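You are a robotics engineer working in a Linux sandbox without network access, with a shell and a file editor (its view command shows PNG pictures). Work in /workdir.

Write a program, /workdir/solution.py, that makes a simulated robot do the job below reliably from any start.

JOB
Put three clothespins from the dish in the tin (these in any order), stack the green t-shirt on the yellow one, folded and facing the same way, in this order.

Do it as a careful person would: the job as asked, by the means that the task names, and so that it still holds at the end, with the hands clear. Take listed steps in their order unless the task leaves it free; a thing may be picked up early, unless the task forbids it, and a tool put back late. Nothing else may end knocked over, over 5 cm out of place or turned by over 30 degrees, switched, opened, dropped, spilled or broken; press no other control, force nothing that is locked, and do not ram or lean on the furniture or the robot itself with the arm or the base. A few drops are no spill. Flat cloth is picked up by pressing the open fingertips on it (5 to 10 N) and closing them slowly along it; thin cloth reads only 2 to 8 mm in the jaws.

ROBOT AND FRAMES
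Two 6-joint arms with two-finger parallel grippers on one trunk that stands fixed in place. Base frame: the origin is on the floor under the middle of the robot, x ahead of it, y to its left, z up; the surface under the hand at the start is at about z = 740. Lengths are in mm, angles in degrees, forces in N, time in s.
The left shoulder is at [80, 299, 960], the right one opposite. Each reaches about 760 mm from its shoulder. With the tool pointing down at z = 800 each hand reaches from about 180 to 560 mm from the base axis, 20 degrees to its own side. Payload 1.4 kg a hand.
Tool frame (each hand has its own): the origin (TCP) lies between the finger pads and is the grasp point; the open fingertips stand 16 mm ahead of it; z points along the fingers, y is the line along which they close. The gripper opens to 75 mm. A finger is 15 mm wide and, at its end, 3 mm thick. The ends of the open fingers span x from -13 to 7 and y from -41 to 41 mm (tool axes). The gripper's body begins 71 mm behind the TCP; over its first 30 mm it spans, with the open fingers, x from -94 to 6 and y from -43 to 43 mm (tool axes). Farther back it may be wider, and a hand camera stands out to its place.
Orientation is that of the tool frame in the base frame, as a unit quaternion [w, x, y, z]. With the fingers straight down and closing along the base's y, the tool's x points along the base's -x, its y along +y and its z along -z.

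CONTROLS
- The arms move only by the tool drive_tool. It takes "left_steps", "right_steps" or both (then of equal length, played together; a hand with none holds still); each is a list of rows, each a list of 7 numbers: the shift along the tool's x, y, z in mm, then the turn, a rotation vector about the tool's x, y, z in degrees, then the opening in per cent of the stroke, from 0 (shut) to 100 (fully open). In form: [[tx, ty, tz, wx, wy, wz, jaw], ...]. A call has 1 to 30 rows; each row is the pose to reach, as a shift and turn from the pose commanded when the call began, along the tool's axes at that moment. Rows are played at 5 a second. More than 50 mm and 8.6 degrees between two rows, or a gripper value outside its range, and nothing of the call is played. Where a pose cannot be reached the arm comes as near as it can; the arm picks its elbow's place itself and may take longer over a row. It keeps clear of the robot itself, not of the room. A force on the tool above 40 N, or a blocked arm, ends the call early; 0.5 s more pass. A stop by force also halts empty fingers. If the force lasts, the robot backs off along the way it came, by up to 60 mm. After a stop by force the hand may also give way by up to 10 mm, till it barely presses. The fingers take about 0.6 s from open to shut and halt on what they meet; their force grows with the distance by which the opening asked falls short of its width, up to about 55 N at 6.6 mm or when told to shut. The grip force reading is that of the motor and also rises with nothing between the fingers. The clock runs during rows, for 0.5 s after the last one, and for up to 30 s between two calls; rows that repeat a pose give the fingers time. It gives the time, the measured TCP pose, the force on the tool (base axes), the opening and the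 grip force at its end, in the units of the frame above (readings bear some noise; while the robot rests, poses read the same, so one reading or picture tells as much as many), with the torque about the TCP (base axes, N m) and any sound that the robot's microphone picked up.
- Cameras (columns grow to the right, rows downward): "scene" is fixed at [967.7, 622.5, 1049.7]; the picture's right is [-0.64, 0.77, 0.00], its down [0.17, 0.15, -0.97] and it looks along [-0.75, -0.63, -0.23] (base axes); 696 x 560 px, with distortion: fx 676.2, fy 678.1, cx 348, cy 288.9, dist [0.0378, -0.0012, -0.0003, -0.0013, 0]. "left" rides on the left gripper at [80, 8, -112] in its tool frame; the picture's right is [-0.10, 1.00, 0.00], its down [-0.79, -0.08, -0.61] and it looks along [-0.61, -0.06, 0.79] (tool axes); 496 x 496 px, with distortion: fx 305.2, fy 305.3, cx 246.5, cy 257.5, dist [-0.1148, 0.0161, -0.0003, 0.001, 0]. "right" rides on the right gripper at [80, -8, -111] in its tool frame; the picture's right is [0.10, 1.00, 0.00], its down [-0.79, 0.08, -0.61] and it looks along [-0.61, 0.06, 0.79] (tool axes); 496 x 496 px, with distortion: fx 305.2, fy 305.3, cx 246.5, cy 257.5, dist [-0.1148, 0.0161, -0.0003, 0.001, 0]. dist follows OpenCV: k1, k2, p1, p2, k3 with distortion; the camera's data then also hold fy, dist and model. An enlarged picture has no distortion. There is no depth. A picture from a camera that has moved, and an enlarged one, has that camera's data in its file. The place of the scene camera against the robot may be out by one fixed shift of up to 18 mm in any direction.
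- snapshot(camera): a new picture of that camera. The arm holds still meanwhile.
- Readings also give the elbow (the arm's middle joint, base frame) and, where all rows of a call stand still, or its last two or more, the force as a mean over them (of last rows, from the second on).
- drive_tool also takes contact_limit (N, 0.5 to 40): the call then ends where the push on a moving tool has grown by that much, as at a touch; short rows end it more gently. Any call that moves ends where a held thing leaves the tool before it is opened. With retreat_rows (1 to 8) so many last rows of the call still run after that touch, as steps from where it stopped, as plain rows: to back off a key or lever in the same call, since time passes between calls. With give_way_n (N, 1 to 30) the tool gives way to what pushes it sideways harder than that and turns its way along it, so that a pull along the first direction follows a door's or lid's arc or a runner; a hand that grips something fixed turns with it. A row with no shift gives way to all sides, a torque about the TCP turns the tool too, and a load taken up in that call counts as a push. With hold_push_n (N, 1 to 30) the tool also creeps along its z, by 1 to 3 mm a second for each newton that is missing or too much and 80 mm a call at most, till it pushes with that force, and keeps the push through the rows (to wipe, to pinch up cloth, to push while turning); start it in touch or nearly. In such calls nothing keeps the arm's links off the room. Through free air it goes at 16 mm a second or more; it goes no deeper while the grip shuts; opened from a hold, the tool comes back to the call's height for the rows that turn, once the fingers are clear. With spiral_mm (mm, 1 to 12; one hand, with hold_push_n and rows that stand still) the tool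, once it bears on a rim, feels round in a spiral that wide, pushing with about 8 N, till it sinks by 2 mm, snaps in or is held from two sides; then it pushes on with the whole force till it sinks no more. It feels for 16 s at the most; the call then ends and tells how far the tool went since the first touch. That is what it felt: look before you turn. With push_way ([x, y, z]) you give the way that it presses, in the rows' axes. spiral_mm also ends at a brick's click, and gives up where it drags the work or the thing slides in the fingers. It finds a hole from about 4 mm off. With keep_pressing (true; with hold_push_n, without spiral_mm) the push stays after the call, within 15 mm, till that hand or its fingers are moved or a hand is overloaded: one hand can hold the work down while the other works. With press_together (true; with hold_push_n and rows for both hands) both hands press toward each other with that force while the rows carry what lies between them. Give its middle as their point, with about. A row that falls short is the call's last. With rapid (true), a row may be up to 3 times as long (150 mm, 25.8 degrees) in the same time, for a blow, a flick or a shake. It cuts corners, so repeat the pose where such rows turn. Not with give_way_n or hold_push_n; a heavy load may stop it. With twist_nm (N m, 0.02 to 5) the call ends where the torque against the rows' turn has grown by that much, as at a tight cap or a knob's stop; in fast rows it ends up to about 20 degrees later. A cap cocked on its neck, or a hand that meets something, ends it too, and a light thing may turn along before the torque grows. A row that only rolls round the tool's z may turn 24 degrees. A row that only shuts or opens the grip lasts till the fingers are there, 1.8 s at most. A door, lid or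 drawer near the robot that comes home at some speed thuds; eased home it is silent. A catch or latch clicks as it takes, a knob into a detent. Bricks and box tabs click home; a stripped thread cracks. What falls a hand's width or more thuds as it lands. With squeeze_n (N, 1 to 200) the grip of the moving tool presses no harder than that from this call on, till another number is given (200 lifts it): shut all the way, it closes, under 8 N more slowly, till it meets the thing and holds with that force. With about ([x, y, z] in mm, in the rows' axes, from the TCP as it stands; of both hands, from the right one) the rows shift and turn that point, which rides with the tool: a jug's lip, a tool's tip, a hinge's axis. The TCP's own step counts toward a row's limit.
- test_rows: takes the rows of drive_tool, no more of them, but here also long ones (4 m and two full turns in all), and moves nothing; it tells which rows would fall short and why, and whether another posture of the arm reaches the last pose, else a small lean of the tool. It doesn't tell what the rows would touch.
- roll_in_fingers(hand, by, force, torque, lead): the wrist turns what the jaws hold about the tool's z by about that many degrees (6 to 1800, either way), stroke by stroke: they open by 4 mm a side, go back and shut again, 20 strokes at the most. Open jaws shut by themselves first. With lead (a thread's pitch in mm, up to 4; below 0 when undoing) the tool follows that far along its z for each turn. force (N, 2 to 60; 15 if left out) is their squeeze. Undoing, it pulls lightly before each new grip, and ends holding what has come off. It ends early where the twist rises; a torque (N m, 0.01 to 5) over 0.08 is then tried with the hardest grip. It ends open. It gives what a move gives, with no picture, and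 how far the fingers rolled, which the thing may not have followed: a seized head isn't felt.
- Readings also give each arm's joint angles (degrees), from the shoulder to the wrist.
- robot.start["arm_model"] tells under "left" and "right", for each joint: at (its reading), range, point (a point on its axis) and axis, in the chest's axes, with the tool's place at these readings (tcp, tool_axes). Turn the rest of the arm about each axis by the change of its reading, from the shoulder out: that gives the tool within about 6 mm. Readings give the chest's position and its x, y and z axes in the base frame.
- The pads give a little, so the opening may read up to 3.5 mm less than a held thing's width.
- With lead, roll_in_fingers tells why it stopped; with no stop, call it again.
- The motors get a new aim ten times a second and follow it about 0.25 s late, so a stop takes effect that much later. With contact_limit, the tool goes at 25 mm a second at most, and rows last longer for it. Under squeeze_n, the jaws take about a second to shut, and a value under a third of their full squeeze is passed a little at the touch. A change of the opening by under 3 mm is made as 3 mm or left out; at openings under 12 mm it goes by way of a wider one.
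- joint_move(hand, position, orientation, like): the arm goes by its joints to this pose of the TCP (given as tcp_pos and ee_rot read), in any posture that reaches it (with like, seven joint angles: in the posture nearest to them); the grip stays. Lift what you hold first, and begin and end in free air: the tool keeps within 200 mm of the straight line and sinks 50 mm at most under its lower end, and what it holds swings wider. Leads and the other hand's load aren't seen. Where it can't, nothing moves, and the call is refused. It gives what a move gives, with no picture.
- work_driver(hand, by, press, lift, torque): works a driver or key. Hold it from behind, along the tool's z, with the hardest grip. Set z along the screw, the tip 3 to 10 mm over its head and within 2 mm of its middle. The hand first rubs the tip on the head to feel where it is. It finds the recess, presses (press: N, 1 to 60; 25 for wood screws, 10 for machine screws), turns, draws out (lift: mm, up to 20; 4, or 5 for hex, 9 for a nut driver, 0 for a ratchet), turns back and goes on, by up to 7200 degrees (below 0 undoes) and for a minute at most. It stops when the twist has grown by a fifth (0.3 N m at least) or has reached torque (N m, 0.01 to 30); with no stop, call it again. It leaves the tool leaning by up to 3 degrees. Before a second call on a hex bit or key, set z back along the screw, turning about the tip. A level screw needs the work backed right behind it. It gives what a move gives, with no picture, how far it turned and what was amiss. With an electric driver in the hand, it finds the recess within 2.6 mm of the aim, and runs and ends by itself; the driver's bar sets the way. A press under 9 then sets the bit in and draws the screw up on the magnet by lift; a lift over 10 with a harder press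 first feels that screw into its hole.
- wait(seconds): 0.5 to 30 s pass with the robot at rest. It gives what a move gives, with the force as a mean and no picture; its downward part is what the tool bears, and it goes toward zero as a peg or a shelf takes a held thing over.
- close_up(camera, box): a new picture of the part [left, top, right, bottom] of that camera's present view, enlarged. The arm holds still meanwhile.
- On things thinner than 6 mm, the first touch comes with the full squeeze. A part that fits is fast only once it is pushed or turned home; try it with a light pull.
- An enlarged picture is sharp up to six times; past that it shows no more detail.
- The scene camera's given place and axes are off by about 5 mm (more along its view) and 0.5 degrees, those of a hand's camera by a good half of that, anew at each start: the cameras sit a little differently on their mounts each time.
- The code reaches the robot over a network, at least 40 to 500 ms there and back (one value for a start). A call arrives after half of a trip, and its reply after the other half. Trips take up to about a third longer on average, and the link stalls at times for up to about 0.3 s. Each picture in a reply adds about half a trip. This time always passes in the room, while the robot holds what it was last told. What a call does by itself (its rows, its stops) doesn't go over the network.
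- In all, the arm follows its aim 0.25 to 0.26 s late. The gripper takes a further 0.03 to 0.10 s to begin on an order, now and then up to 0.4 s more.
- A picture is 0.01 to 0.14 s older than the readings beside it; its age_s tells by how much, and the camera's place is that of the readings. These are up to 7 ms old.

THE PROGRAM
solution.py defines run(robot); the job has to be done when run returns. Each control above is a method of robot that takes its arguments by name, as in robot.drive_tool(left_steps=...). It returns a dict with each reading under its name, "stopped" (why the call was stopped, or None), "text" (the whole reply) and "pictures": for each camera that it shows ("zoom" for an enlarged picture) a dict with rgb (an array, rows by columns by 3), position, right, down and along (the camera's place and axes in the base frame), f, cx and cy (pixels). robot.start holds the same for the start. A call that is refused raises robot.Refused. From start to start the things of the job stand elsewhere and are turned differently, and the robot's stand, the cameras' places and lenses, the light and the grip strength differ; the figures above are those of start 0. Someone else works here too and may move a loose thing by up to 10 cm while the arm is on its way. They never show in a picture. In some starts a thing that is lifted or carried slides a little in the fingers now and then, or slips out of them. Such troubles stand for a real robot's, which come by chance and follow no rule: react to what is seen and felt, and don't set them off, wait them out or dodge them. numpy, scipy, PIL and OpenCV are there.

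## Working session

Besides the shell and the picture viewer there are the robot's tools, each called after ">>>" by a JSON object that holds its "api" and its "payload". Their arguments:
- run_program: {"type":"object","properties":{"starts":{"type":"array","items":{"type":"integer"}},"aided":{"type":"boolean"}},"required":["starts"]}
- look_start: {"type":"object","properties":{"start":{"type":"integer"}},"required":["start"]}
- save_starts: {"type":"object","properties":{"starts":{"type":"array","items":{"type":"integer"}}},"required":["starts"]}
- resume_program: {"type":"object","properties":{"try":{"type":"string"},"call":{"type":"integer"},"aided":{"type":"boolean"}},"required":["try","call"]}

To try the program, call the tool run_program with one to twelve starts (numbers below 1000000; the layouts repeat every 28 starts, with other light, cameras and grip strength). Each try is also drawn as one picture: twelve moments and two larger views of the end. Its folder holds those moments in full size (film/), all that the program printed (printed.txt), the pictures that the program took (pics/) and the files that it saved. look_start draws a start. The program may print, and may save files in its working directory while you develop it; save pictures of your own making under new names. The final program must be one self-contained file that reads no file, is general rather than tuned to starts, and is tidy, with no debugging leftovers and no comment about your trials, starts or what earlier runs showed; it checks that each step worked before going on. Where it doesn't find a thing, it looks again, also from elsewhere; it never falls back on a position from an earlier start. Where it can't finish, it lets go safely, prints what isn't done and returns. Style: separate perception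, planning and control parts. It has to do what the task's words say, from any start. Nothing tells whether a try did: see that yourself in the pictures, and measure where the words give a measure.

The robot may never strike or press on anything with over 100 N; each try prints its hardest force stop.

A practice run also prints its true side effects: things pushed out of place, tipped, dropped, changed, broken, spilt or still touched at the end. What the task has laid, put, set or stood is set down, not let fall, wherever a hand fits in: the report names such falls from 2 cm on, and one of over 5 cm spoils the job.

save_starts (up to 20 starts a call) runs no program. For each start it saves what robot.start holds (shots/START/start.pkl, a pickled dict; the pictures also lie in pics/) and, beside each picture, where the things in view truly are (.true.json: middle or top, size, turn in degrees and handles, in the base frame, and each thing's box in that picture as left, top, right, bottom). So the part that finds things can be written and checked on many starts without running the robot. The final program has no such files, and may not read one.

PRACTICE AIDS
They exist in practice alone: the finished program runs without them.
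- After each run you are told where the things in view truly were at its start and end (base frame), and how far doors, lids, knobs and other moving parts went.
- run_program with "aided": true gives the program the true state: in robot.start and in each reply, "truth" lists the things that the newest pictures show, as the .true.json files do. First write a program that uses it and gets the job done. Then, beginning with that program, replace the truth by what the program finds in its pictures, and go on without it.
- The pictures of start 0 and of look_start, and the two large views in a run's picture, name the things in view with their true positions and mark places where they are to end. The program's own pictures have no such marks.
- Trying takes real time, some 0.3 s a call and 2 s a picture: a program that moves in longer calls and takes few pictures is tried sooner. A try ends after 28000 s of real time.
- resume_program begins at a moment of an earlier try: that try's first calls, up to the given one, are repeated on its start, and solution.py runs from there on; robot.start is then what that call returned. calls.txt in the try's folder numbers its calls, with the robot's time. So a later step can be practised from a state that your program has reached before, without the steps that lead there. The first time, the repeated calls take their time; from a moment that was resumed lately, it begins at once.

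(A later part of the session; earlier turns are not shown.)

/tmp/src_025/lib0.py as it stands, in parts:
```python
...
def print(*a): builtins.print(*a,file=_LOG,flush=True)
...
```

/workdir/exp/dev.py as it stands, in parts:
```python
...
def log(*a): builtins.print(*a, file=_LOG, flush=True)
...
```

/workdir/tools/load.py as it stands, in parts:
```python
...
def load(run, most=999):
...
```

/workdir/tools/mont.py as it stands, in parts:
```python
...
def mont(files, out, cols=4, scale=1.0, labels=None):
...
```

```bash
cd /workdir; sed -n '/^#18 /,/^#62 /p' runs/025_start26/log.txt | cut -c1-230 | grep -v "^CAL"; grep -E "^(CAL|FIT)" runs/025_start26/log.txt | cut -c1-170 | head -6; cat exp/e11.py
```

```text
#18 t=39.0 real=134 view_over/make_room r10 R [ 301. -530.  999.] w75.0 F5 
#19 t=41.5 real=136 view_over/view_from r9 L [520. 155. 965.] w75.0 F6 
PINS [(array([507.5, 140.3]), -84), (array([556.6, 145.3]), -84), (array([605.1, 149.8]), -83)] [([619.0, 155.0, 752.0], -86.0), ([515.0, 147.0, 752.0], -86.0), ([567.0, 151.0, 752.0], -86.0)]
#21 t=45.5 real=139 do/aim_at r15 L [507. 141. 857.] w75.0 F1 
PINS [(array([622.3, 155.4]), -83), (array([518.5, 147.3]), -85)] [([619.0, 155.0, 752.0], -86.0), ([515.0, 147.0, 752.0], -86.0), ([567.0, 151.0, 752.0], -86.0)]
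#23 t=46.8 real=142 run/do r2 L [518. 147. 793.] w40.2 F11 
#24 t=48.3 real=144 run/do r4 L [518. 147. 761.] w40.2 F4 
#25 t=50.6 real=147 run/do r8 L [519. 147. 761.] w16.5 F8 
#26 t=53.9 real=150 run/do r13 L [518. 147. 795.] w16.5 F7 
#27 t=56.4 real=153 run/do r9 L [362. 146. 820.] w16.5 F1 
FIT (127.0, 107.0) [366. 174.] 85.5 0.44
#29 t=59.6 real=158 run/do r4 L [364. 147. 784.] w16.5 F2 
#30 t=60.8 real=160 run/do r3 L [364. 147. 765.] w16.5 F1 
#31 t=62.7 real=161 run/do r6 L [365. 148. 862.] w27.5 F4 
#32 t=64.8 real=163 view_over/view_from r7 L [521. 155. 964.] w74.6 F9 
PINS [(array([560.6, 148. ]), -84), (array([610.3, 152.7]), -83)] [([358.0, 143.0, 752.0], -6.0), ([570.0, 152.0, 752.0], -85.0), ([622.0, 156.0, 752.0], -85.0)]
#34 t=69.0 real=166 do/aim_at r16 L [560. 148. 858.] w74.6 F2 
PINS [(array([572.3, 151.4]), -85)] [([358.0, 143.0, 752.0], -6.0), ([570.0, 152.0, 752.0], -85.0), ([622.0, 156.0, 752.0], -85.0)]
#36 t=70.4 real=168 run/do r2 L [572. 152. 793.] w40.2 F5 
#37 t=71.9 real=170 run/do r4 L [572. 151. 760.] w40.2 F2 
#38 t=74.2 real=172 run/do r8 L [572. 151. 760.] w15.7 F2 
#39 t=77.9 real=176 run/do r15 L [572. 152. 795.] w15.7 F9 
#40 t=80.6 real=179 run/do r10 L [368. 202. 820.] w15.7 F2 
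FIT (127.0, 107.0) [344. 174.] -88.75 0.51
#42 t=84.0 real=186 do/find_tin r6 L [376. 244. 949.] w15.7 F1 
#44 t=86.4 real=189 do/find_tin r7 L [326. 174. 951.] w15.7 F3 
#46 t=88.7 real=193 do/find_tin r7 L [376. 105. 951.] w15.7 F3 
FIT (127.0, 107.0) [344. 174.] -88.0 1.62
#48 t=93.5 real=200 run/do r11 L [343. 200. 784.] w15.7 F1 
#49 t=94.8 real=202 run/do r3 L [343. 200. 764.] w15.7 F2 
#50 t=96.7 real=203 run/do r6 L [343. 201. 863.] w26.6 F3 
#51 t=98.9 real=205 view_over/view_from r8 L [521. 155. 966.] w75.0 F4 
PINS [(array([610.7, 161.3]), -86)] [([341.0, 144.0, 752.0], -1.0), ([344.0, 196.0, 752.0], -179.0), ([622.0, 156.0, 752.0], -85.0)]
#53 t=102.9 real=210 do/aim_at r15 L [608. 162. 860.] w75.0 F4 
PINS [(array([625.6, 156.3]), -85)] [([341.0, 144.0, 752.0], -1.0), ([344.0, 196.0, 752.0], -179.0), ([622.0, 156.0, 752.0], -85.0)]
#55 t=104.3 real=212 run/do r2 L [621. 158. 796.] w40.2 F11 
#56 t=105.8 real=213 run/do r4 L [621. 158. 763.] w40.2 F3 
#57 t=108.1 real=216 run/do r8 L [623. 157. 765.] w15.5 F7 
#58 t=111.5 real=220 run/do r14 L [622. 157. 801.] w15.5 F6 
#59 t=114.6 real=224 run/do r12 L [344. 175. 823.] w15.5 F3 
FIT (127.0, 107.0) [330. 174.] -88.0 0.5
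#61 t=118.0 real=230 do/find_tin r7 L [354. 244. 948.] w15.5 F1 
#63 t=120.3 real=235 do/find_tin r7 L [303. 174. 950.] w15.4 F2 
#65 t=122.7 real=238 do/find_tin r7 L [354. 104. 950.] w15.4 F2 
FIT (127.0, 107.0) [330. 174.] -88.0 1.7
#67 t=127.2 real=244 run/do r10 L [329. 173. 787.] w15.4 F3 
#68 t=128.4 real=247 run/do r3 L [330. 174. 770.] w15.4 F12 
#69 t=130.4 real=249 run/do r6 L [329. 174. 866.] w26.2 F4 
#70 t=132.3 real=251 view_over/view_from r6 L [287. 175. 964.] w75.0 F2 
FIT (127.0, 107.0) [328. 178.] -88.75 0.62
INSIDE 3.51
#72 t=135.8 real=256 view_over/view_from r8 L [520. 154. 963.] w75.0 F7 
FIT (168.0, 108.0) [562. 150.] 6.25 0.61
BED Flat(collar=array([ 238.5, -132.6]), yaw=8)
#74 t=140.2 real=261 do/look_at_shirt r10 L [ 289.    9. 1060.] w75.0 F2 R [ 291. -259. 1058.] w75.0 F2 
#77 t=142.8 real=265 do/look_at_shirt r7 L [ 478.   12. 1051.] w75.0 F2 R [ 480. -259. 1050.] w75.0 F5 
LOOK 1 do call 79 area 28904 middle [ 498.2 -130.4] emblem 0 {'own_corners': [[483.0, -177.0, 741.0], [463.0, -127.0, 742.0], [480.0, -18.0, 741.0], [548.0, -173.0, 741.0]], 'neck': [491.0, -104.0, 796.0], 'lies_open': 0.18, 'top_
FLAT 0 1 [ 284.9 -405.5] 45 137.6
FLAT 270 1 [ 299.7 -421.7] 49 34.2
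FLAT 0 0 [ 650.8 -424. ] 129 131.8
FLAT 270 3 [ 303.4 -424.1] 50 33.7
HOLD None
#80 t=148.1 real=272 pinch/make_room r9 L [ 300.  384. 1000.] w75.0 F3 
#81 t=151.0 real=275 hang_up/pinch r11 R [459. -46. 837.] w40.2 F1 
HOVER right [459.1 -47.2] [ 2. -2.]
PINCH right [460.7 -48.9] 2 0.0
#83 t=152.8 real=282 pinch/press_and_close r4 R [460. -49. 760.] w40.2 F17 
#84 t=154.8 real=300 press_and_close/shut r6 R [461. -51. 766.] w4.5 F2 
#85 t=159.3 real=341 spread/hang_up r19 R [ 452. -120. 1273.] w4.3 F5 
#86 t=163.0 real=365 take_lowest/find_lowest r15 L [ 317.   22. 1026.] w75.0 F2 
LOW 835.5 [ 451.4 -119.8 1273.5]
#88 t=164.9 real=381 take_lowest/find_lowest r5 R [ 451. -119. 1355.] w4.3 F4 
#89 t=167.2 real=396 spread/take_lowest r8 L [302. -88. 964.] w75.0 F2 
#91 t=170.4 real=416 spread/take_lowest r11 L [411.  26. 964.] w75.0 F2 
#93 t=172.7 real=431 spread/take_lowest r7 L [347.  -9. 964.] w75.0 F2 
CORNER [492.6 -73.  945. ] holder [ 451.  -119.4 1355.6] {'own_corners': [[488.0, -78.0, 928.0], [474.0, -166.0, 1087.0], [474.0, -131.0, 1376.0], [437.0, -71.0, 952.0]], 'neck': [420.0, -135.0, 1191.0], 'lies_open': 0.09, 'top_z'
#95 t=175.8 real=453 spread/take_lowest r9 L [495. -75. 947.] w75.0 F3 
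#96 t=178.0 real=476 take_lowest/shut r5 L [497. -77. 947.] w4.6 F2 
LENGTH 415
#97 t=182.8 real=549 do/spread r20 L [ 469.   85. 1270.] w4.5 F4 R [ 471. -223. 1269.] w4.2 F2 
#98 t=183.6 real=561 spread/stretch r1 L [ 469.  122. 1266.] w4.5 F8 R [ 472. -258. 1269.] w4.2 F6 
TAUT 375 {'own_corners': [[465.0, 150.0, 1269.0], [523.0, -14.0, 1144.0], [484.0, -221.0, 1259.0], [441.0, 133.0, 1278.0]], 'neck': [441.0, -124.0, 1223.0], 'lies_open': 0.25, 'top_z': 1299.0}
#99 t=189.2 real=624 spread/lay_toward r24 L [324.  53. 775.] w4.5 F1 R [ 323. -319.  773.] w4.2 F3 
#100 t=191.5 real=645 lay_toward/let_go r8 L [315.  53. 942.] w36.5 F3 R [ 315. -318.  940.] w36.2 F2 
#101 t=195.0 real=662 do/look_at_shirt r14 L [ 291.    9. 1060.] w75.0 F0 R [ 291. -261. 1060.] w75.0 F2 
#104 t=197.7 real=667 do/look_at_shirt r7 L [ 479.   12. 1052.] w75.0 F4 R [ 480. -258. 1050.] w75.0 F9 
LOOK 3 do call 106 area 66696 middle [ 337.  -137.1] emblem 0 {'own_corners': [[311.0, 92.0, 753.0], [465.0, -88.0, 750.0], [359.0, -368.0, 755.0], [275.0, 27.0, 643.0]], 'neck': [270.0, -220.0, 656.0], 'lies_open': 0.44, 'top_z':
FLAT 0 1 [  40.4 -213.6] 23 65.7
FLAT 270 1 [  61.9 -253.3] 32 13.5
FLAT 0 0 [ 146.  -298.8] 52 53.6
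FLAT 270 3 [49.5 15.1] -32 11.9
HOLD None
#107 t=204.9 real=679 pinch/make_room r9 L [ 300.  385. 1000.] w75.0 F5 
#108 t=208.4 real=682 hang_up/pinch r14 R [295.  55. 831.] w39.8 F2 
HOVER right [311.4  80.1] [ 0. 12.]
PINCH right [310.9  92.1] 42 0.0
#110 t=211.1 real=690 pinch/press_and_close r8 R [310.  83. 758.] w39.7 F19 
#111 t=213.0 real=706 press_and_close/shut r6 R [311.  82. 764.] w1.9 F3 
#112 t=217.7 real=741 spread/hang_up r20 R [ 451. -118. 1415.] w1.9 F6 
#113 t=221.4 real=759 take_lowest/find_lowest r15 L [ 317.   23. 1025.] w75.0 F1 
LOW 887.7 [ 450.6 -118.5 1415.7]
#115 t=223.0 real=766 take_lowest/find_lowest r3 R [ 451. -118. 1442.] w1.9 F1 
#116 t=225.3 real=776 spread/take_lowest r8 L [303. -88. 964.] w75.0 F2 
#118 t=228.4 real=790 spread/take_lowest r11 L [412.  27. 964.] w75.0 F1 
#120 t=230.8 real=801 spread/take_lowest r7 L [348.  -9. 963.] w75.0 F2 
CORNER [447.4 -90.6 941. ] holder [ 451.2 -118.  1442.2] {'own_corners': [[454.0, -113.0, 1443.0], [399.0, -134.0, 1149.0], [478.0, -94.0, 921.0], [398.0, -104.0, 1088.0]], 'neck': [468.0, -169.0, 987.0], 'lies_open': 0.08, 'top_z
#122 t=233.8 real=814 spread/take_lowest r8 L [450. -93. 944.] w75.0 F2 
#123 t=235.4 real=821 take_lowest/shut r5 L [451. -95. 943.] w4.3 F3 
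LENGTH 502
#124 t=238.3 real=842 do/spread r11 L [ 470.   95. 1268.] w4.2 F7 R [ 471. -235. 1269.] w1.9 F2 
#125 t=239.4 real=852 spread/stretch r2 L [ 470.  167. 1268.] w4.2 F5 R [ 472. -307. 1268.] w1.9 F5 
#126 t=240.5 real=859 spread/stretch r1 L [ 470.  175. 1268.] w4.3 F5 R [ 472. -315. 1269.] w1.9 F4 
TAUT 485 {'own_corners': [[476.0, -314.0, 1268.0], [455.0, -82.0, 1127.0], [502.0, 190.0, 1281.0], [475.0, -142.0, 1014.0]], 'neck': [481.0, 88.0, 1138.0], 'lies_open': 0.19, 'top_z': 1290.0}
#127 t=246.1 real=899 spread/lay_toward r24 L [323.  54. 773.] w4.2 F5 R [ 322. -320.  772.] w1.9 F1 
#128 t=248.4 real=911 lay_toward/let_go r8 L [315.  53. 940.] w36.2 F3 R [ 314. -320.  942.] w35.8 F2 
#129 t=251.9 real=914 do/look_at_shirt r14 L [ 290.   10. 1060.] w75.0 F1 R [ 291. -260. 1059.] w74.6 F2 
#132 t=254.5 real=918 do/look_at_shirt r7 L [ 479.   11. 1050.] w75.0 F4 R [ 481. -259. 1050.] w74.6 F4 
LOOK 5 do call 134 area 74868 middle [ 432.4 -121.7] emblem 0 {'own_corners': [[273.0, -323.0, 762.0], [446.0, -155.0, 742.0], [329.0, 99.0, 746.0], [598.0, -220.0, 749.0]], 'neck': [479.0, 16.0, 742.0], 'lies_open': 0.53, 'top_z'
FLAT 0 1 [ 161.2 -148. ] 8 53.8
FLAT 270 1 [ 162.5 -254.8] 24 12.7
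FLAT 0 0 [ 478.2 -306.4] 112 45.7
FLAT 270 3 [ 162.4 -254.5] 24 12.7
HOLD corner
#135 t=259.9 real=925 pinch/make_room r9 L [ 300.  386. 1000.] w75.0 F3 
#136 t=263.8 real=929 hang_up/pinch r16 R [337.  62. 833.] w39.5 F1 
HOVER right [338.1  88.5] [-4.  4.]
PINCH right [333.6  92.6] 45 0.0
#138 t=265.9 real=934 pinch/press_and_close r5 R [338.  88. 759.] w39.5 F8 
#139 t=267.8 real=945 press_and_close/shut r6 R [333.  82. 764.] w2.7 F3 
#140 t=272.9 real=981 spread/hang_up r21 R [ 451. -119. 1416.] w2.6 F7 
#141 t=276.6 real=1012 take_lowest/find_lowest r15 L [ 317.   22. 1025.] w75.0 F2 
LOW 895.0 [ 450.6 -118.8 1417. ]
#143 t=278.2 real=1021 take_lowest/find_lowest r3 R [ 451. -119. 1436.] w2.6 F6 
#144 t=280.4 real=1030 spread/take_lowest r8 L [302. -88. 964.] w75.0 F3 
#146 t=283.6 real=1047 spread/take_lowest r11 L [412.  27. 964.] w75.0 F3 
#148 t=286.0 real=1057 spread/take_lowest r7 L [347.  -9. 964.] w75.0 F1 
CORNER [ 445.2 -141.6  929. ] holder [ 451.4 -119.2 1435.2] {'own_corners': [[440.0, -142.0, 915.0], [457.0, -102.0, 1078.0], [463.0, -114.0, 1441.0], [458.0, -91.0, 950.0]], 'neck': [428.0, -30.0, 1192.0], 'lies_open': 0.1, 'top_
#150 t=288.9 real=1072 spread/take_lowest r9 L [ 448. -144.  932.] w75.0 F3 
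#151 t=290.6 real=1084 take_lowest/shut r5 L [ 449. -146.  931.] w3.0 F2 
LENGTH 507
#152 t=294.1 real=1112 do/spread r14 L [ 468.   95. 1268.] w2.9 F5 R [ 471. -233. 1269.] w2.6 F6 
#153 t=295.4 real=1124 spread/stretch r2 L [ 469.  168. 1268.] w2.9 F4 R [ 472. -306. 1268.] w2.6 F6 
TAUT 471 {'own_corners': [[459.0, 198.0, 1280.0], [461.0, -34.0, 1091.0], [483.0, -303.0, 1265.0], [470.0, 90.0, 1065.0]], 'neck': [485.0, -154.0, 1093.0], 'lies_open': 0.24, 'top_z': 1300.0}
#154 t=300.9 real=1172 spread/lay_toward r24 L [323.  54. 773.] w2.9 F3 R [ 322. -320.  773.] w2.6 F2 
#155 t=303.2 real=1187 lay_toward/let_go r8 L [316.  53. 942.] w35.8 F4 R [ 314. -320.  941.] w35.5 F2 
#156 t=306.8 real=1191 do/look_at_shirt r14 L [ 291.    9. 1060.] w74.7 F1 R [ 291. -261. 1059.] w74.6 F1 
#159 t=309.4 real=1195 do/look_at_shirt r7 L [ 479.   12. 1053.] w74.7 F2 R [ 481. -260. 1048.] w74.6 F4 
LOOK 7 do call 161 area 77612 middle [ 402.  -126.4] emblem 1744 {'own_corners': [[268.0, 91.0, 740.0], [474.0, -93.0, 742.0], [293.0, -361.0, 747.0], [508.0, 36.0, 741.0]], 'neck': [497.0, -223.0, 742.0], 'lies_open': 0.54, 'top_
#162 t=313.9 real=1202 do/look_at_shirt r9 L [ 290.  174. 1060.] w74.7 F2 R [ 292. -426. 1061.] w74.6 F3 
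#165 t=316.5 real=1206 do/look_at_shirt r7 L [ 479.  177. 1051.] w74.7 F3 R [ 481. -425. 1049.] w74.6 F4 
LOOK 8 do call 167 area 77636 middle [ 401.4 -127.8] emblem 1732 {'own_corners': [[268.0, 91.0, 740.0], [474.0, -93.0, 742.0], [293.0, -361.0, 747.0], [508.0, 36.0, 741.0]], 'neck': [497.0, -223.0, 742.0], 'lies_open': 0.54, 'top_
FLAT 0 1 [ 114.1 -151.7] 7 57.2
FLAT 270 1 [ 105.9 -125.2] 1 15.1
FLAT 0 0 [449.6  59.9] -112 46.4
FLAT 270 3 [101.6 -52.2] -16 14.6
HOLD sleeves
#168 t=325.0 real=1219 spread/pinch r11 L [503. -31. 838.] w39.7 F4 R [ 297. -351.  838.] w39.7 F2 
HOVER right [ 299.5 -349. ] [0. 0.]
HOVER left [517.  -39.5] [4. 2.]
PINCH right [ 299.3 -348.5] 3 0.0
PINCH left [520.5 -36.6] 18 0.0
#171 t=327.1 real=1226 pinch/press_and_close r4 L [518. -35. 756.] w39.7 F11 R [ 299. -350.  757.] w39.5 F7 
#172 t=329.0 real=1243 press_and_close/shut r6 L [517. -36. 762.] w3.2 F8 R [ 300. -347.  766.] w4.5 F1 
#173 t=331.3 real=1260 spread/lift r8 L [ 470.   59. 1000.] w3.2 F5 R [ 469. -200.  999.] w4.5 F5 
#174 t=333.3 real=1273 do/spread r6 L [ 469.   69. 1247.] w3.0 F5 R [ 470. -210. 1248.] w4.5 F5 
#175 t=334.3 real=1278 spread/stretch r1 L [ 469.   80. 1249.] w3.0 F2 R [ 470. -220. 1248.] w4.5 F2 
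#176 t=335.2 real=1283 spread/stretch r1 L [ 469.   92. 1248.] w3.0 F5 R [ 471. -232. 1247.] w4.5 F1 
#177 t=336.1 real=1287 spread/stretch r1 L [ 470.  103. 1248.] w3.0 F3 R [ 470. -243. 1247.] w4.5 F3 
#178 t=337.0 real=1291 spread/stretch r1 L [ 469.  115. 1250.] w3.0 F5 R [ 470. -255. 1247.] w4.5 F4 
#179 t=337.9 real=1296 spread/stretch r1 L [ 469.  125. 1250.] w3.0 F4 R [ 470. -264. 1249.] w4.6 F5 
#180 t=338.8 real=1301 spread/stretch r1 L [ 467.  133. 1250.] w3.0 F4 R [ 469. -271. 1248.] w4.8 F7 
TAUT 399 {'own_corners': [[429.0, 75.0, 909.0], [476.0, -199.0, 932.0], [474.0, -269.0, 1241.0], [503.0, 122.0, 1206.0]], 'neck': [506.0, -47.0, 1299.0], 'lies_open': 0.14, 'top_z': 1322.0}
#181 t=343.5 real=1328 spread/lay_toward r20 L [307.  50. 773.] w3.0 F2 R [ 306. -318.  773.] w4.5 F1 
#182 t=345.8 real=1338 lay_toward/let_go r8 L [299.  53. 941.] w36.2 F3 R [ 300. -318.  942.] w35.5 F3 
#183 t=348.3 real=1341 do/look_at_shirt r9 L [ 290.    9. 1060.] w75.0 F2 R [ 291. -261. 1058.] w74.6 F2 
#186 t=350.9 real=1344 do/look_at_shirt r7 L [ 479.    9. 1052.] w75.0 F3 R [ 480. -260. 1050.] w74.6 F2 
LOOK 9 do call 188 area 108128 middle [ 445.2 -103.3] emblem 0 {'own_corners': [[613.0, 56.0, 743.0], [613.0, -252.0, 742.0], [294.0, -327.0, 755.0], [346.0, 76.0, 747.0]], 'neck': [373.0, -105.0, 746.0], 'lies_open': 0.74, 'top_z
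FLAT 0 1 [ 191.  -112.9] 1 29.0
FLAT 270 1 [ 189.2 -118.5] 1 5.6
FLAT 0 0 [221.  -79.4] -7 27.2
FLAT 270 3 [ 189.2 -118.5] 1 5.6
HOLD hem
#189 t=355.4 real=1351 spread/pinch r9 L [579.  49. 837.] w40.3 F0 R [ 587. -244.  837.] w39.5 F1 
HOVER left [598.7  40.7] [4. 6.]
HOVER right [ 602.7 -240.7] [ 6. -2.]
PINCH left [602.1  47.5] 24 0.0
PINCH right [ 608.4 -242.3] 17 0.0
#192 t=357.6 real=1356 pinch/press_and_close r4 L [597.  49. 755.] w40.3 F2 R [ 604. -243.  758.] w39.4 F10 
#193 t=359.6 real=1369 press_and_close/shut r6 L [596.  48. 762.] w1.8 F12 R [ 603. -240.  763.] w4.2 F4 
#194 t=361.7 real=1382 spread/lift r7 L [496.  12. 999.] w1.8 F3 R [ 497. -204.  998.] w4.0 F4 
#195 t=363.6 real=1393 do/spread r6 L [ 346.   -7. 1190.] w1.8 F8 R [ 349. -227. 1189.] w4.0 F5 
#196 t=364.5 real=1397 spread/stretch r1 L [ 347.    1. 1189.] w1.8 F5 R [ 349. -234. 1190.] w4.0 F5 
< truncated lines 193-336 >
...rners': [[333.0, 75.0, 743.0], [455.0, -9.0, 742.0], [397.0, -283.0, 741.0], [307.0, -223.0, 750.0]], 'neck': [383.0, -204.0, 763.0], 'lies_open': 0.38, 'top_z':
FLAT 0 1 [ 25.8 -38.7] -12 78.6
FLAT 270 1 [ 23.2 -51.8] -11 10.2
FLAT 0 0 [74.9  3.3] -24 72.9
FLAT 270 3 [ 23.5 -56.3] -10 10.2
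HOLD None
#354 t=646.9 real=2408 pinch/make_room r9 L [ 300.  384. 1000.] w75.0 F2 
#355 t=649.3 real=2410 hang_up/pinch r9 R [ 397. -286.  836.] w40.0 F1 
HOVER right [ 396.5 -285. ] [-2. -2.]
PINCH right [ 394.3 -286.5] 2 0.0
#357 t=651.1 real=2420 pinch/press_and_close r4 R [ 394. -286.  759.] w39.8 F15 
#358 t=653.0 real=2439 press_and_close/shut r6 R [ 393. -285.  767.] w6.4 F3 
#359 t=657.9 real=2476 spread/hang_up r21 R [ 449. -119. 1273.] w5.1 F4 
#360 t=661.6 real=2500 take_lowest/find_lowest r15 L [ 315.   21. 1026.] w75.0 F1 
LOW 835.5 [ 449.  -119.5 1273.5]
#362 t=663.6 real=2515 take_lowest/find_lowest r5 R [ 450. -120. 1354.] w5.1 F4 
#363 t=665.8 real=2533 spread/take_lowest r8 L [302. -89. 966.] w75.0 F2 
#365 t=669.0 real=2552 spread/take_lowest r11 L [411.  26. 964.] w75.0 F2 
#367 t=671.4 real=2566 spread/take_lowest r7 L [347. -10. 964.] w75.0 F2 
CORNER [ 468. -101.  929.] holder [ 449.7 -119.9 1354.5] {'own_corners': [[463.0, -103.0, 913.0], [501.0, -122.0, 1064.0], [469.0, -108.0, 1351.0], [419.0, -127.0, 947.0]], 'neck': [479.0, -69.0, 1173.0], 'lies_open': 0.11, 'top_z
#369 t=674.2 real=2580 spread/take_lowest r8 L [ 471. -104.  931.] w75.0 F4 
#370 t=675.9 real=2591 take_lowest/shut r5 L [ 472. -105.  931.] w2.4 F1 
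LENGTH 426
#371 t=678.7 real=2620 do/spread r10 L [ 468.   89. 1270.] w2.2 F5 R [ 470. -228. 1265.] w5.1 F5 
#372 t=679.5 real=2633 spread/stretch r1 L [ 470.  132. 1269.] w2.2 F4 R [ 470. -270. 1266.] w5.1 F5 
#373 t=680.4 real=2641 spread/stretch r1 L [ 469.  141. 1269.] w2.2 F6 R [ 470. -279. 1266.] w5.1 F3 
TAUT 417 {'own_corners': [[466.0, 163.0, 1272.0], [481.0, -4.0, 1253.0], [492.0, -275.0, 1263.0], [483.0, -8.0, 979.0]], 'neck': [429.0, -196.0, 1114.0], 'lies_open': 0.19, 'top_z': 1298.0}
#374 t=686.1 real=2711 spread/lay_toward r24 L [323.  53. 773.] w2.2 F4 R [ 324. -323.  771.] w5.0 F3 
#375 t=688.4 real=2736 lay_toward/let_go r8 L [315.  53. 942.] w36.3 F2 R [ 314. -323.  941.] w35.8 F2 
#376 t=691.9 real=2744 do/look_at_shirt r14 L [ 291.    8. 1060.] w75.0 F1 R [ 291. -262. 1059.] w74.6 F1 
#379 t=694.5 real=2749 do/look_at_shirt r7 L [ 478.    9. 1052.] w75.0 F2 R [ 480. -261. 1048.] w74.6 F4 
LOOK 24 do call 381 area 71504 middle [ 421.5 -139.4] emblem 392 {'own_corners': [[332.0, 90.0, 749.0], [363.0, -79.0, 746.0], [337.0, -340.0, 752.0], [605.0, -122.0, 753.0]], 'neck': [422.0, -242.0, 742.0], 'lies_open': 0.5, 'top
FLAT 0 1 [ 169.6 -170.9] 8 57.5
FLAT 270 1 [  90.6 -154.4] 3 24.2
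FLAT 0 0 [536.1   9.7] -129 48.9
FLAT 270 3 [217.2  52.8] -45 16.3
HOLD corner
#382 t=698.8 real=2757 pinch/make_room r9 L [ 299.  384. 1001.] w75.0 F6 
#383 t=701.5 real=2761 hang_up/pinch r10 R [ 575. -127.  835.] w40.2 F4 
HOVER right [ 592.5 -119.9] [ 4. -4.]
PINCH right [ 596.2 -123.5] 20 0.0
#385 t=703.4 real=2769 pinch/press_and_close r4 R [ 592. -125.  758.] w40.2 F9 
#386 t=705.3 real=2784 press_and_close/shut r6 R [ 591. -124.  765.] w3.4 F5 
#387 t=709.4 real=2821 spread/hang_up r17 R [ 451. -120. 1416.] w3.4 F6 
#388 t=713.1 real=2846 take_lowest/find_lowest r15 L [ 316.   22. 1026.] w75.0 F1 
LOW 895.5999999999999 [ 451.4 -119.6 1414.6]
#390 t=714.7 real=2856 take_lowest/find_lowest r3 R [ 451. -119. 1434.] w3.4 F3 
#391 t=716.9 real=2868 spread/take_lowest r8 L [301. -89. 964.] w75.0 F3 
#393 t=720.1 real=2881 spread/take_lowest r11 L [411.  26. 964.] w75.0 F2 
#395 t=722.4 real=2891 spread/take_lowest r7 L [347. -10. 963.] w75.0 F2 
CORNER [476.6 -45.7 953. ] holder [ 451.2 -118.8 1434.4] {'own_corners': [[483.0, -122.0, 1081.0], [488.0, -45.0, 934.0], [471.0, -174.0, 963.0], [458.0, -113.0, 1446.0]], 'neck': [462.0, -86.0, 1192.0], 'lies_open': 0.15, 'top_z'
#397 t=725.4 real=2905 spread/take_lowest r8 L [478. -48. 954.] w75.0 F3 
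#398 t=727.1 real=2913 take_lowest/shut r5 L [481. -50. 955.] w0.0 F2 
#399 t=728.6 real=2921 spread/take_lowest r4 L [398.  14. 945.] w75.0 F4 
#400 t=730.7 real=2931 spread/take_lowest r7 L [302. -89. 964.] w75.0 F3 
#402 t=733.8 real=2947 spread/take_lowest r11 L [411.  25. 964.] w75.0 F2 
#404 t=736.1 real=2959 spread/take_lowest r7 L [347. -10. 963.] w75.0 F2 
CORNER [476.6 -45.1 953. ] holder [ 451.  -118.8 1434.5] {'own_corners': [[482.0, -122.0, 1082.0], [489.0, -44.0, 933.0], [469.0, -174.0, 963.0], [457.0, -112.0, 1446.0]], 'neck': [462.0, -86.0, 1192.0], 'lies_open': 0.14, 'top_z'
#406 t=739.1 real=2973 spread/take_lowest r8 L [479. -48. 954.] w75.0 F5 
#407 t=740.8 real=2982 take_lowest/shut r5 L [482. -49. 955.] w0.0 F2 
#408 t=742.3 real=2988 spread/take_lowest r4 L [399.  15. 945.] w75.0 F5 
#409 t=744.4 real=2997 spread/take_lowest r7 L [302. -89. 964.] w75.0 F3 
#411 t=747.5 real=3010 spread/take_lowest r11 L [410.  25. 964.] w75.0 F2 
#413 t=749.9 real=3019 spread/take_lowest r7 L [346. -10. 964.] w75.0 F2 
CORNER [476.5 -45.8 953. ] holder [ 450.9 -118.8 1434.6] {'own_corners': [[482.0, -122.0, 1082.0], [489.0, -45.0, 933.0], [469.0, -175.0, 963.0], [457.0, -112.0, 1446.0]], 'neck': [462.0, -86.0, 1192.0], 'lies_open': 0.14, 'top_z'
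#415 t=752.7 real=3030 spread/take_lowest r8 L [478. -49. 955.] w75.0 F5 
#416 t=754.4 real=3036 take_lowest/shut r5 L [480. -50. 955.] w0.0 F2 
#417 t=755.9 real=3041 spread/take_lowest r4 L [398.  14. 945.] w74.6 F4 
PRINT Trying again: the t-shirt's lowest corner was not caught.
#418 t=757.0 real=3044 recover/put_down r2 L [397.  15. 961.] w39.7 F5 
#419 t=760.4 real=3055 put_down/make_room r14 L [ 299.  384. 1001.] w72.6 F4 
#420 t=765.1 real=3081 recover/put_down r20 R [ 470. -126.  820.] w3.4 F6 
#421 t=767.4 real=3094 put_down/let_go r8 R [ 451. -132.  989.] w50.1 F8 
#422 t=770.4 real=3099 do/look_at_shirt r11 L [ 288.    7. 1062.] w72.6 F4 R [ 291. -262. 1060.] w75.0 F2 
#425 t=773.0 real=3104 do/look_at_shirt r7 L [ 480.    9. 1051.] w72.6 F1 R [ 480. -261. 1050.] w75.0 F1 
LOOK 28 do call 427 area 28204 middle [ 469.4 -122.3] emblem 588 {'own_corners': [[476.0, -174.0, 741.0], [505.0, -85.0, 742.0], [423.0, -188.0, 745.0], [480.0, -127.0, 807.0]], 'neck': [490.0, -136.0, 766.0], 'lies_open': 0.19, '
FLAT 0 1 [137.9 -70.9] -1 136.7
FLAT 270 1 [164.7  68.7] -26 34.0
FLAT 0 0 [397.1 198.6] -87 134.3
FLAT 270 3 [164.7  68.7] -26 34.0
HOLD None
#428 t=777.7 real=3111 pinch/make_room r9 L [ 301.  383. 1001.] w72.6 F4 
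#429 t=780.6 real=3113 hang_up/pinch r11 R [518. -46. 836.] w39.8 F6 
HOVER right [528.8 -39.1] [8. 4.]
PINCH right [536.4 -34.8] 17 0.0
#431 t=782.4 real=3120 pinch/press_and_close r4 R [534. -37. 759.] w39.7 F12 
#432 t=784.2 real=3130 press_and_close/shut r6 R [534. -39. 763.] w1.3 F9 
#433 t=787.5 real=3164 spread/hang_up r13 R [ 450. -121. 1276.] w1.3 F3 
#434 t=791.2 real=3177 take_lowest/find_lowest r15 L [ 316.   22. 1027.] w72.6 F2 
LOW 864.9000000000001 [ 449.9 -120.6 1275.9]
#436 t=793.0 real=3184 take_lowest/find_lowest r4 R [ 450. -121. 1326.] w1.3 F4 
#437 t=795.3 real=3191 spread/take_lowest r8 L [302. -89. 965.] w72.6 F2 
#439 t=798.4 real=3203 spread/take_lowest r11 L [412.  25. 964.] w72.6 F2 
#441 t=800.8 real=3213 spread/take_lowest r7 L [347. -10. 964.] w72.6 F1 
CORNER [412.9 -79.  961. ] holder [ 450.  -120.9 1326.5] {'own_corners': [[458.0, -80.0, 1166.0], [481.0, -70.0, 1172.0], [390.0, -84.0, 949.0], [413.0, -196.0, 970.0]], 'neck': [482.0, -170.0, 996.0], 'lies_open': 0.12, 'top_z': 
#443 t=803.8 real=3227 spread/take_lowest r8 L [416. -83. 964.] w72.6 F2 
#444 t=805.4 real=3234 take_lowest/shut r5 L [417. -84. 962.] w3.4 F3 
LENGTH 370
#445 t=808.8 real=3261 do/spread r13 L [ 470.   67. 1270.] w3.4 F4 R [ 470. -208. 1267.] w0.6 F5 
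PRINT Trying again: the t-shirt slipped out of a hand.
#446 t=809.9 real=3269 recover/put_down r2 R [ 470. -208. 1276.] w39.8 F3 
#447 t=814.4 real=3293 put_down/make_room r19 R [ 299. -526. 1000.] w74.9 F3 
#448 t=819.7 real=3324 recover/put_down r23 L [ 470. -126.  823.] w3.2 F11 
#449 t=822.0 real=3339 put_down/let_go r8 L [434. -94. 990.] w49.9 F6 
#450 t=824.5 real=3348 do/look_at_shirt r9 L [ 292.    7. 1060.] w74.9 F3 R [ 290. -262. 1060.] w74.9 F1 
#453 t=827.1 real=3352 do/look_at_shirt r7 L [ 479.   10. 1052.] w74.9 F3 R [ 479. -260. 1049.] w74.9 F1 
LOOK 30 do call 455 area 29924 middle [ 463.3 -153.2] emblem 0 {'own_corners': [[468.0, -115.0, 742.0], [458.0, -178.0, 741.0], [480.0, -98.0, 776.0], [484.0, -121.0, 749.0]], 'neck': [488.0, -140.0, 745.0], 'lies_open': 0.19, 'to
FLAT 0 1 [ 350.8 -486.9] 65 139.9
FLAT 270 1 [ 390.4 -505.3] 72 28.5
FLAT 0 0 [ 783.2 -104. ] 175 129.7
FLAT 270 3 [545.4 194.6] -97 27.5
HOLD None
#456 t=832.1 real=3361 pinch/make_room r9 L [ 300.  383. 1001.] w74.9 F3 
#457 t=834.8 real=3363 hang_up/pinch r10 R [386. -95. 835.] w39.5 F1 
HOVER right [385.3 -95.3] [ 0. -2.]
PINCH right [384.9 -97. ] 2 0.0
#459 t=836.5 real=3373 pinch/press_and_close r4 R [384. -98. 760.] w39.5 F15 
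#460 t=838.9 real=3401 press_and_close/shut r6 R [ 384. -100.  767.] w3.5 F3 
#461 t=844.2 real=3443 spread/hang_up r22 R [ 450. -120. 1273.] w3.4 F4 
#462 t=847.9 real=3459 take_lowest/find_lowest r15 L [ 316.   21. 1027.] w74.9 F1 
LOW 867.9000000000001 [ 449.8 -119.7 1272.9]
#464 t=849.7 real=3467 take_lowest/find_lowest r4 R [ 450. -120. 1322.] w3.4 F3 
#465 t=852.0 real=3476 spread/take_lowest r8 L [302. -89. 965.] w74.9 F3 
#467 t=855.1 real=3492 spread/take_lowest r11 L [412.  26. 965.] w74.9 F2 
#469 t=857.5 real=3502 spread/take_lowest r7 L [347. -10. 964.] w74.9 F2 
CORNER [ 453.8 -102.   945. ] holder [ 449.8 -119.8 1321.8] {'own_corners': [[509.0, -133.0, 1247.0], [488.0, -50.0, 1104.0], [448.0, -113.0, 925.0], [521.0, -131.0, 1053.0]], 'neck': [503.0, -124.0, 983.0], 'lies_open': 0.11, 'to
#471 t=860.2 real=3516 spread/take_lowest r8 L [ 456. -106.  948.] w74.9 F2 
#472 t=861.9 real=3523 take_lowest/shut r5 L [ 458. -107.  948.] w0.0 F2 
#473 t=863.4 real=3529 spread/take_lowest r4 L [382. -34. 937.] w75.0 F3 
#474 t=865.7 real=3537 spread/take_lowest r8 L [302. -89. 965.] w75.0 F3 
#476 t=868.9 real=3551 spread/take_lowest r11 L [412.  26. 965.] w75.0 F1 
#478 t=871.2 real=3560 spread/take_lowest r7 L [347. -11. 964.] w75.0 F2 
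CORNER [453.  -96.6 941. ] holder [ 449.8 -119.7 1321.8] {'own_corners': [[508.0, -133.0, 1248.0], [486.0, -51.0, 1103.0], [449.0, -111.0, 924.0], [520.0, -136.0, 1053.0]], 'neck': [500.0, -131.0, 983.0], 'lies_open': 0.11, 'top_z
#480 t=874.2 real=3574 spread/take_lowest r8 L [ 456. -100.  944.] w75.0 F4 
#481 t=875.9 real=3581 take_lowest/shut r5 L [ 457. -101.  944.] w1.6 F1 
LENGTH 382
#482 t=881.2 real=3611 do/spread r23 L [ 468.   72. 1270.] w1.4 F8 R [ 471. -212. 1266.] w3.4 F4 
#483 t=882.1 real=3615 spread/stretch r1 L [ 469.  107. 1271.] w1.4 F5 R [ 471. -250. 1267.] w3.4 F4 
#484 t=883.0 real=3619 spread/stretch r1 L [ 469.  118. 1270.] w1.4 F5 R [ 471. -259. 1267.] w3.4 F3 
#485 t=883.8 real=3623 spread/stretch r1 L [ 469.  128. 1269.] w1.4 F4 R [ 472. -269. 1268.] w3.4 F2 
TAUT 393 {'own_corners': [[546.0, -238.0, 1256.0], [509.0, -74.0, 1205.0], [464.0, 109.0, 1258.0], [490.0, -289.0, 1034.0]], 'neck': [486.0, -39.0, 1072.0], 'lies_open': 0.17, 'top_z': 1300.0}
#486 t=889.4 real=3651 spread/lay_toward r24 L [323.  50. 774.] w1.4 F3 R [ 324. -322.  772.] w3.0 F3 
#487 t=891.7 real=3660 lay_toward/let_go r8 L [315.  54. 942.] w36.5 F3 R [ 313. -321.  941.] w36.2 F3 
#488 t=895.2 real=3663 do/look_at_shirt r14 L [ 290.    8. 1060.] w75.0 F2 R [ 290. -261. 1059.] w74.9 F1 
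#491 t=897.8 real=3667 do/look_at_shirt r7 L [ 479.   11. 1050.] w75.0 F4 R [ 480. -261. 1050.] w74.9 F2 
LOOK 33 do call 493 area 84240 middle [ 412.9 -174.1] emblem 0 {'own_corners': [[388.0, -311.0, 751.0], [404.0, -131.0, 755.0], [334.0, 55.0, 743.0], [525.0, -363.0, 746.0]], 'neck': [527.0, -116.0, 747.0], 'lies_open': 0.57, 'top
FLAT 0 1 [ 122.6 -171.7] -7 65.2
FLAT 270 1 [ 121.7 -170. ] -7 11.5
FLAT 0 0 [ 348.4 -379.2] 76 44.7
FLAT 270 3 [ 121.7 -170. ] -7 11.5
HOLD hem
#494 t=902.8 real=3672 spread/pinch r11 L [ 511. -136.  831.] w40.0 F4 R [ 343. -349.  836.] w39.7 F2 
Traceback (most recent call last):
  File "solution.py", line 2043, in run
    try: globals().get('go', _run)(rec)
         ~~~~~~~~~~~~~~~~~~~~~~~~~^^^^^
  File "solution.py", line 1899, in run
    job(worker).do()
    ~~~~~~~~~~~~~~^^
  File "solution.py", line 1703, in do
    self.spread(shirt)
    ~~~~~~~~~~~^^^^^^^
  File "solution.py", line 1750, in spread
    worker.pinch(wishes, shirt)
    ~~~~~~~~~~~~^^^^^^^^^^^^^^^
  File "solution.py", line 1364, in pinch
    shift = shirt.shift_in(self.view(hand), pinches[hand].spot, wish.z + thickness) + wish.inward * further
                           ~~~~~~~~~^^^^^^
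  File "solution.py", line 1279, in view
    return self.scene.calibration.apply(self.arms.view(hand))
                                        ~~~~~~~~~~~~~~^^^^^^
  File "solution.py", line 1196, in view
    picture = self.robot.snapshot(camera=hand)["pictures"][hand]
              ~~~~~~~~~~~~~~~~~~~^^^^^^^^^^^^^
  File "solution.py", line 1927, in call
    if s.last['time_s'] - s.start['time_s'] > CAP[0]: raise RuntimeError('time cap')
                                                      ^^^^^^^^^^^^^^^^^^^^^^^^^^^^^^
RuntimeError: time cap

FIT (127.0, 107.0) [364. 172.] 85.75 4.42
FIT (168.0, 108.0) [564. 154.] 4.75 3.72
FIT (203.0, 178.0) [ 432. -472.] 8.75 1.16
FIT (324.0, 254.0) [ 756. -482.] 75.25 0.78
CAL {'left': array([ 1.6, -3.5, -0.9, -1.8, -2.4,  5.1]), 'right': array([ 1.6, -0.7,  0.3, -2.5, -0.1, -1.3])} [ 276.  1111.2    0.2] lane (np.float64(-358.5953018700927
FIT (127.0, 107.0) [366. 174.] 85.5 0.44
def go(robot):
    arms = Arms(robot)
    def trial(x, y0, z, yaw, lean, opening):
        def steps(gap): return {h: tips_at((x, y0 + SIDE[h] * gap / 2), z, tool_axes(-SIDE[h] * yaw, lean), opening) for h in HANDS}
        arms.move({h: [s] for h, s in steps(260).items()})
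        for gap in range(160, 20, -10):
            S = steps(gap); kw = {}
            for h in HANDS:
                a = arms.aim[h]; kw[h + '_steps'] = [[*((S[h].point - a.point) @ a.axes).tolist(), *twist_between(a.axes, S[h].axes).tolist(), opening / .75]]
            t = robot.test_rows(**kw)['text']
            near = np.linalg.norm(hand_points(S['left'])[:, None] - hand_points(S['right']), axis=-1).min()
            if gap == 160: log(t)
            if 'meet' in t or 'short' in t.replace('none fall', ''):
                log('LIMIT', x, yaw, lean, 'gap', gap, 'near', round(near), t[:200]); break
    for a in ((640, -40, 800, 45, 39, 50), (640, -40, 800, 60, 48, 50), (400, -40, 900, 80, 36, 0), (400, -40, 900, 80, 46, 0), (480, -40, 900, 90, 28, 50), (480, -40, 900, 90, 34, 50)):
        try: trial(*a)
        except Failure as e: log(a, e)
```

```bash
cd /workdir; cat > /tmp/t14.py <<'E'
__name__='x'; exec(open('/workdir/tools/load.py').read())
V,_=load('runs/025_start26',30); vs=[v for v in V if v.n in (28,41,60,35)]
mont([np.ascontiguousarray(v.rgb[::-1,::-1,::-1]) for v in vs],'v/a.jpg',4,.8,[v.n for v in vs])
c=pickle.load(open('runs/025_start26/log.pkl','rb'))
for n in (26,39,58):
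    print(n+1,np.array(c[n-1][2]['left_tcp_pos']),np.array(c[n-1][2]['left_joint angles']),np.array(c[n][2]['left_joint angles']))
E
timeout 300 python3 /tmp/t14.py
```

```text
27 [517.9 147.2 795.3] [18.  67.4  0.  41.7 68.3 92.  12.9] [25.3 35.3  0.  96.3 52.1 91.6 20.1]
40 [571.6 151.7 794.8] [15.7 67.7  0.  41.  57.  91.3 10.6] [ 17.   32.6   0.  100.8  50.3  91.6  11.3]
59 [622.1 157.4 800.8] [13.6 68.6  0.  39.6 47.  91.7 14.8] [ 21.4  29.2   0.  105.4  49.   91.6  22.7]
```

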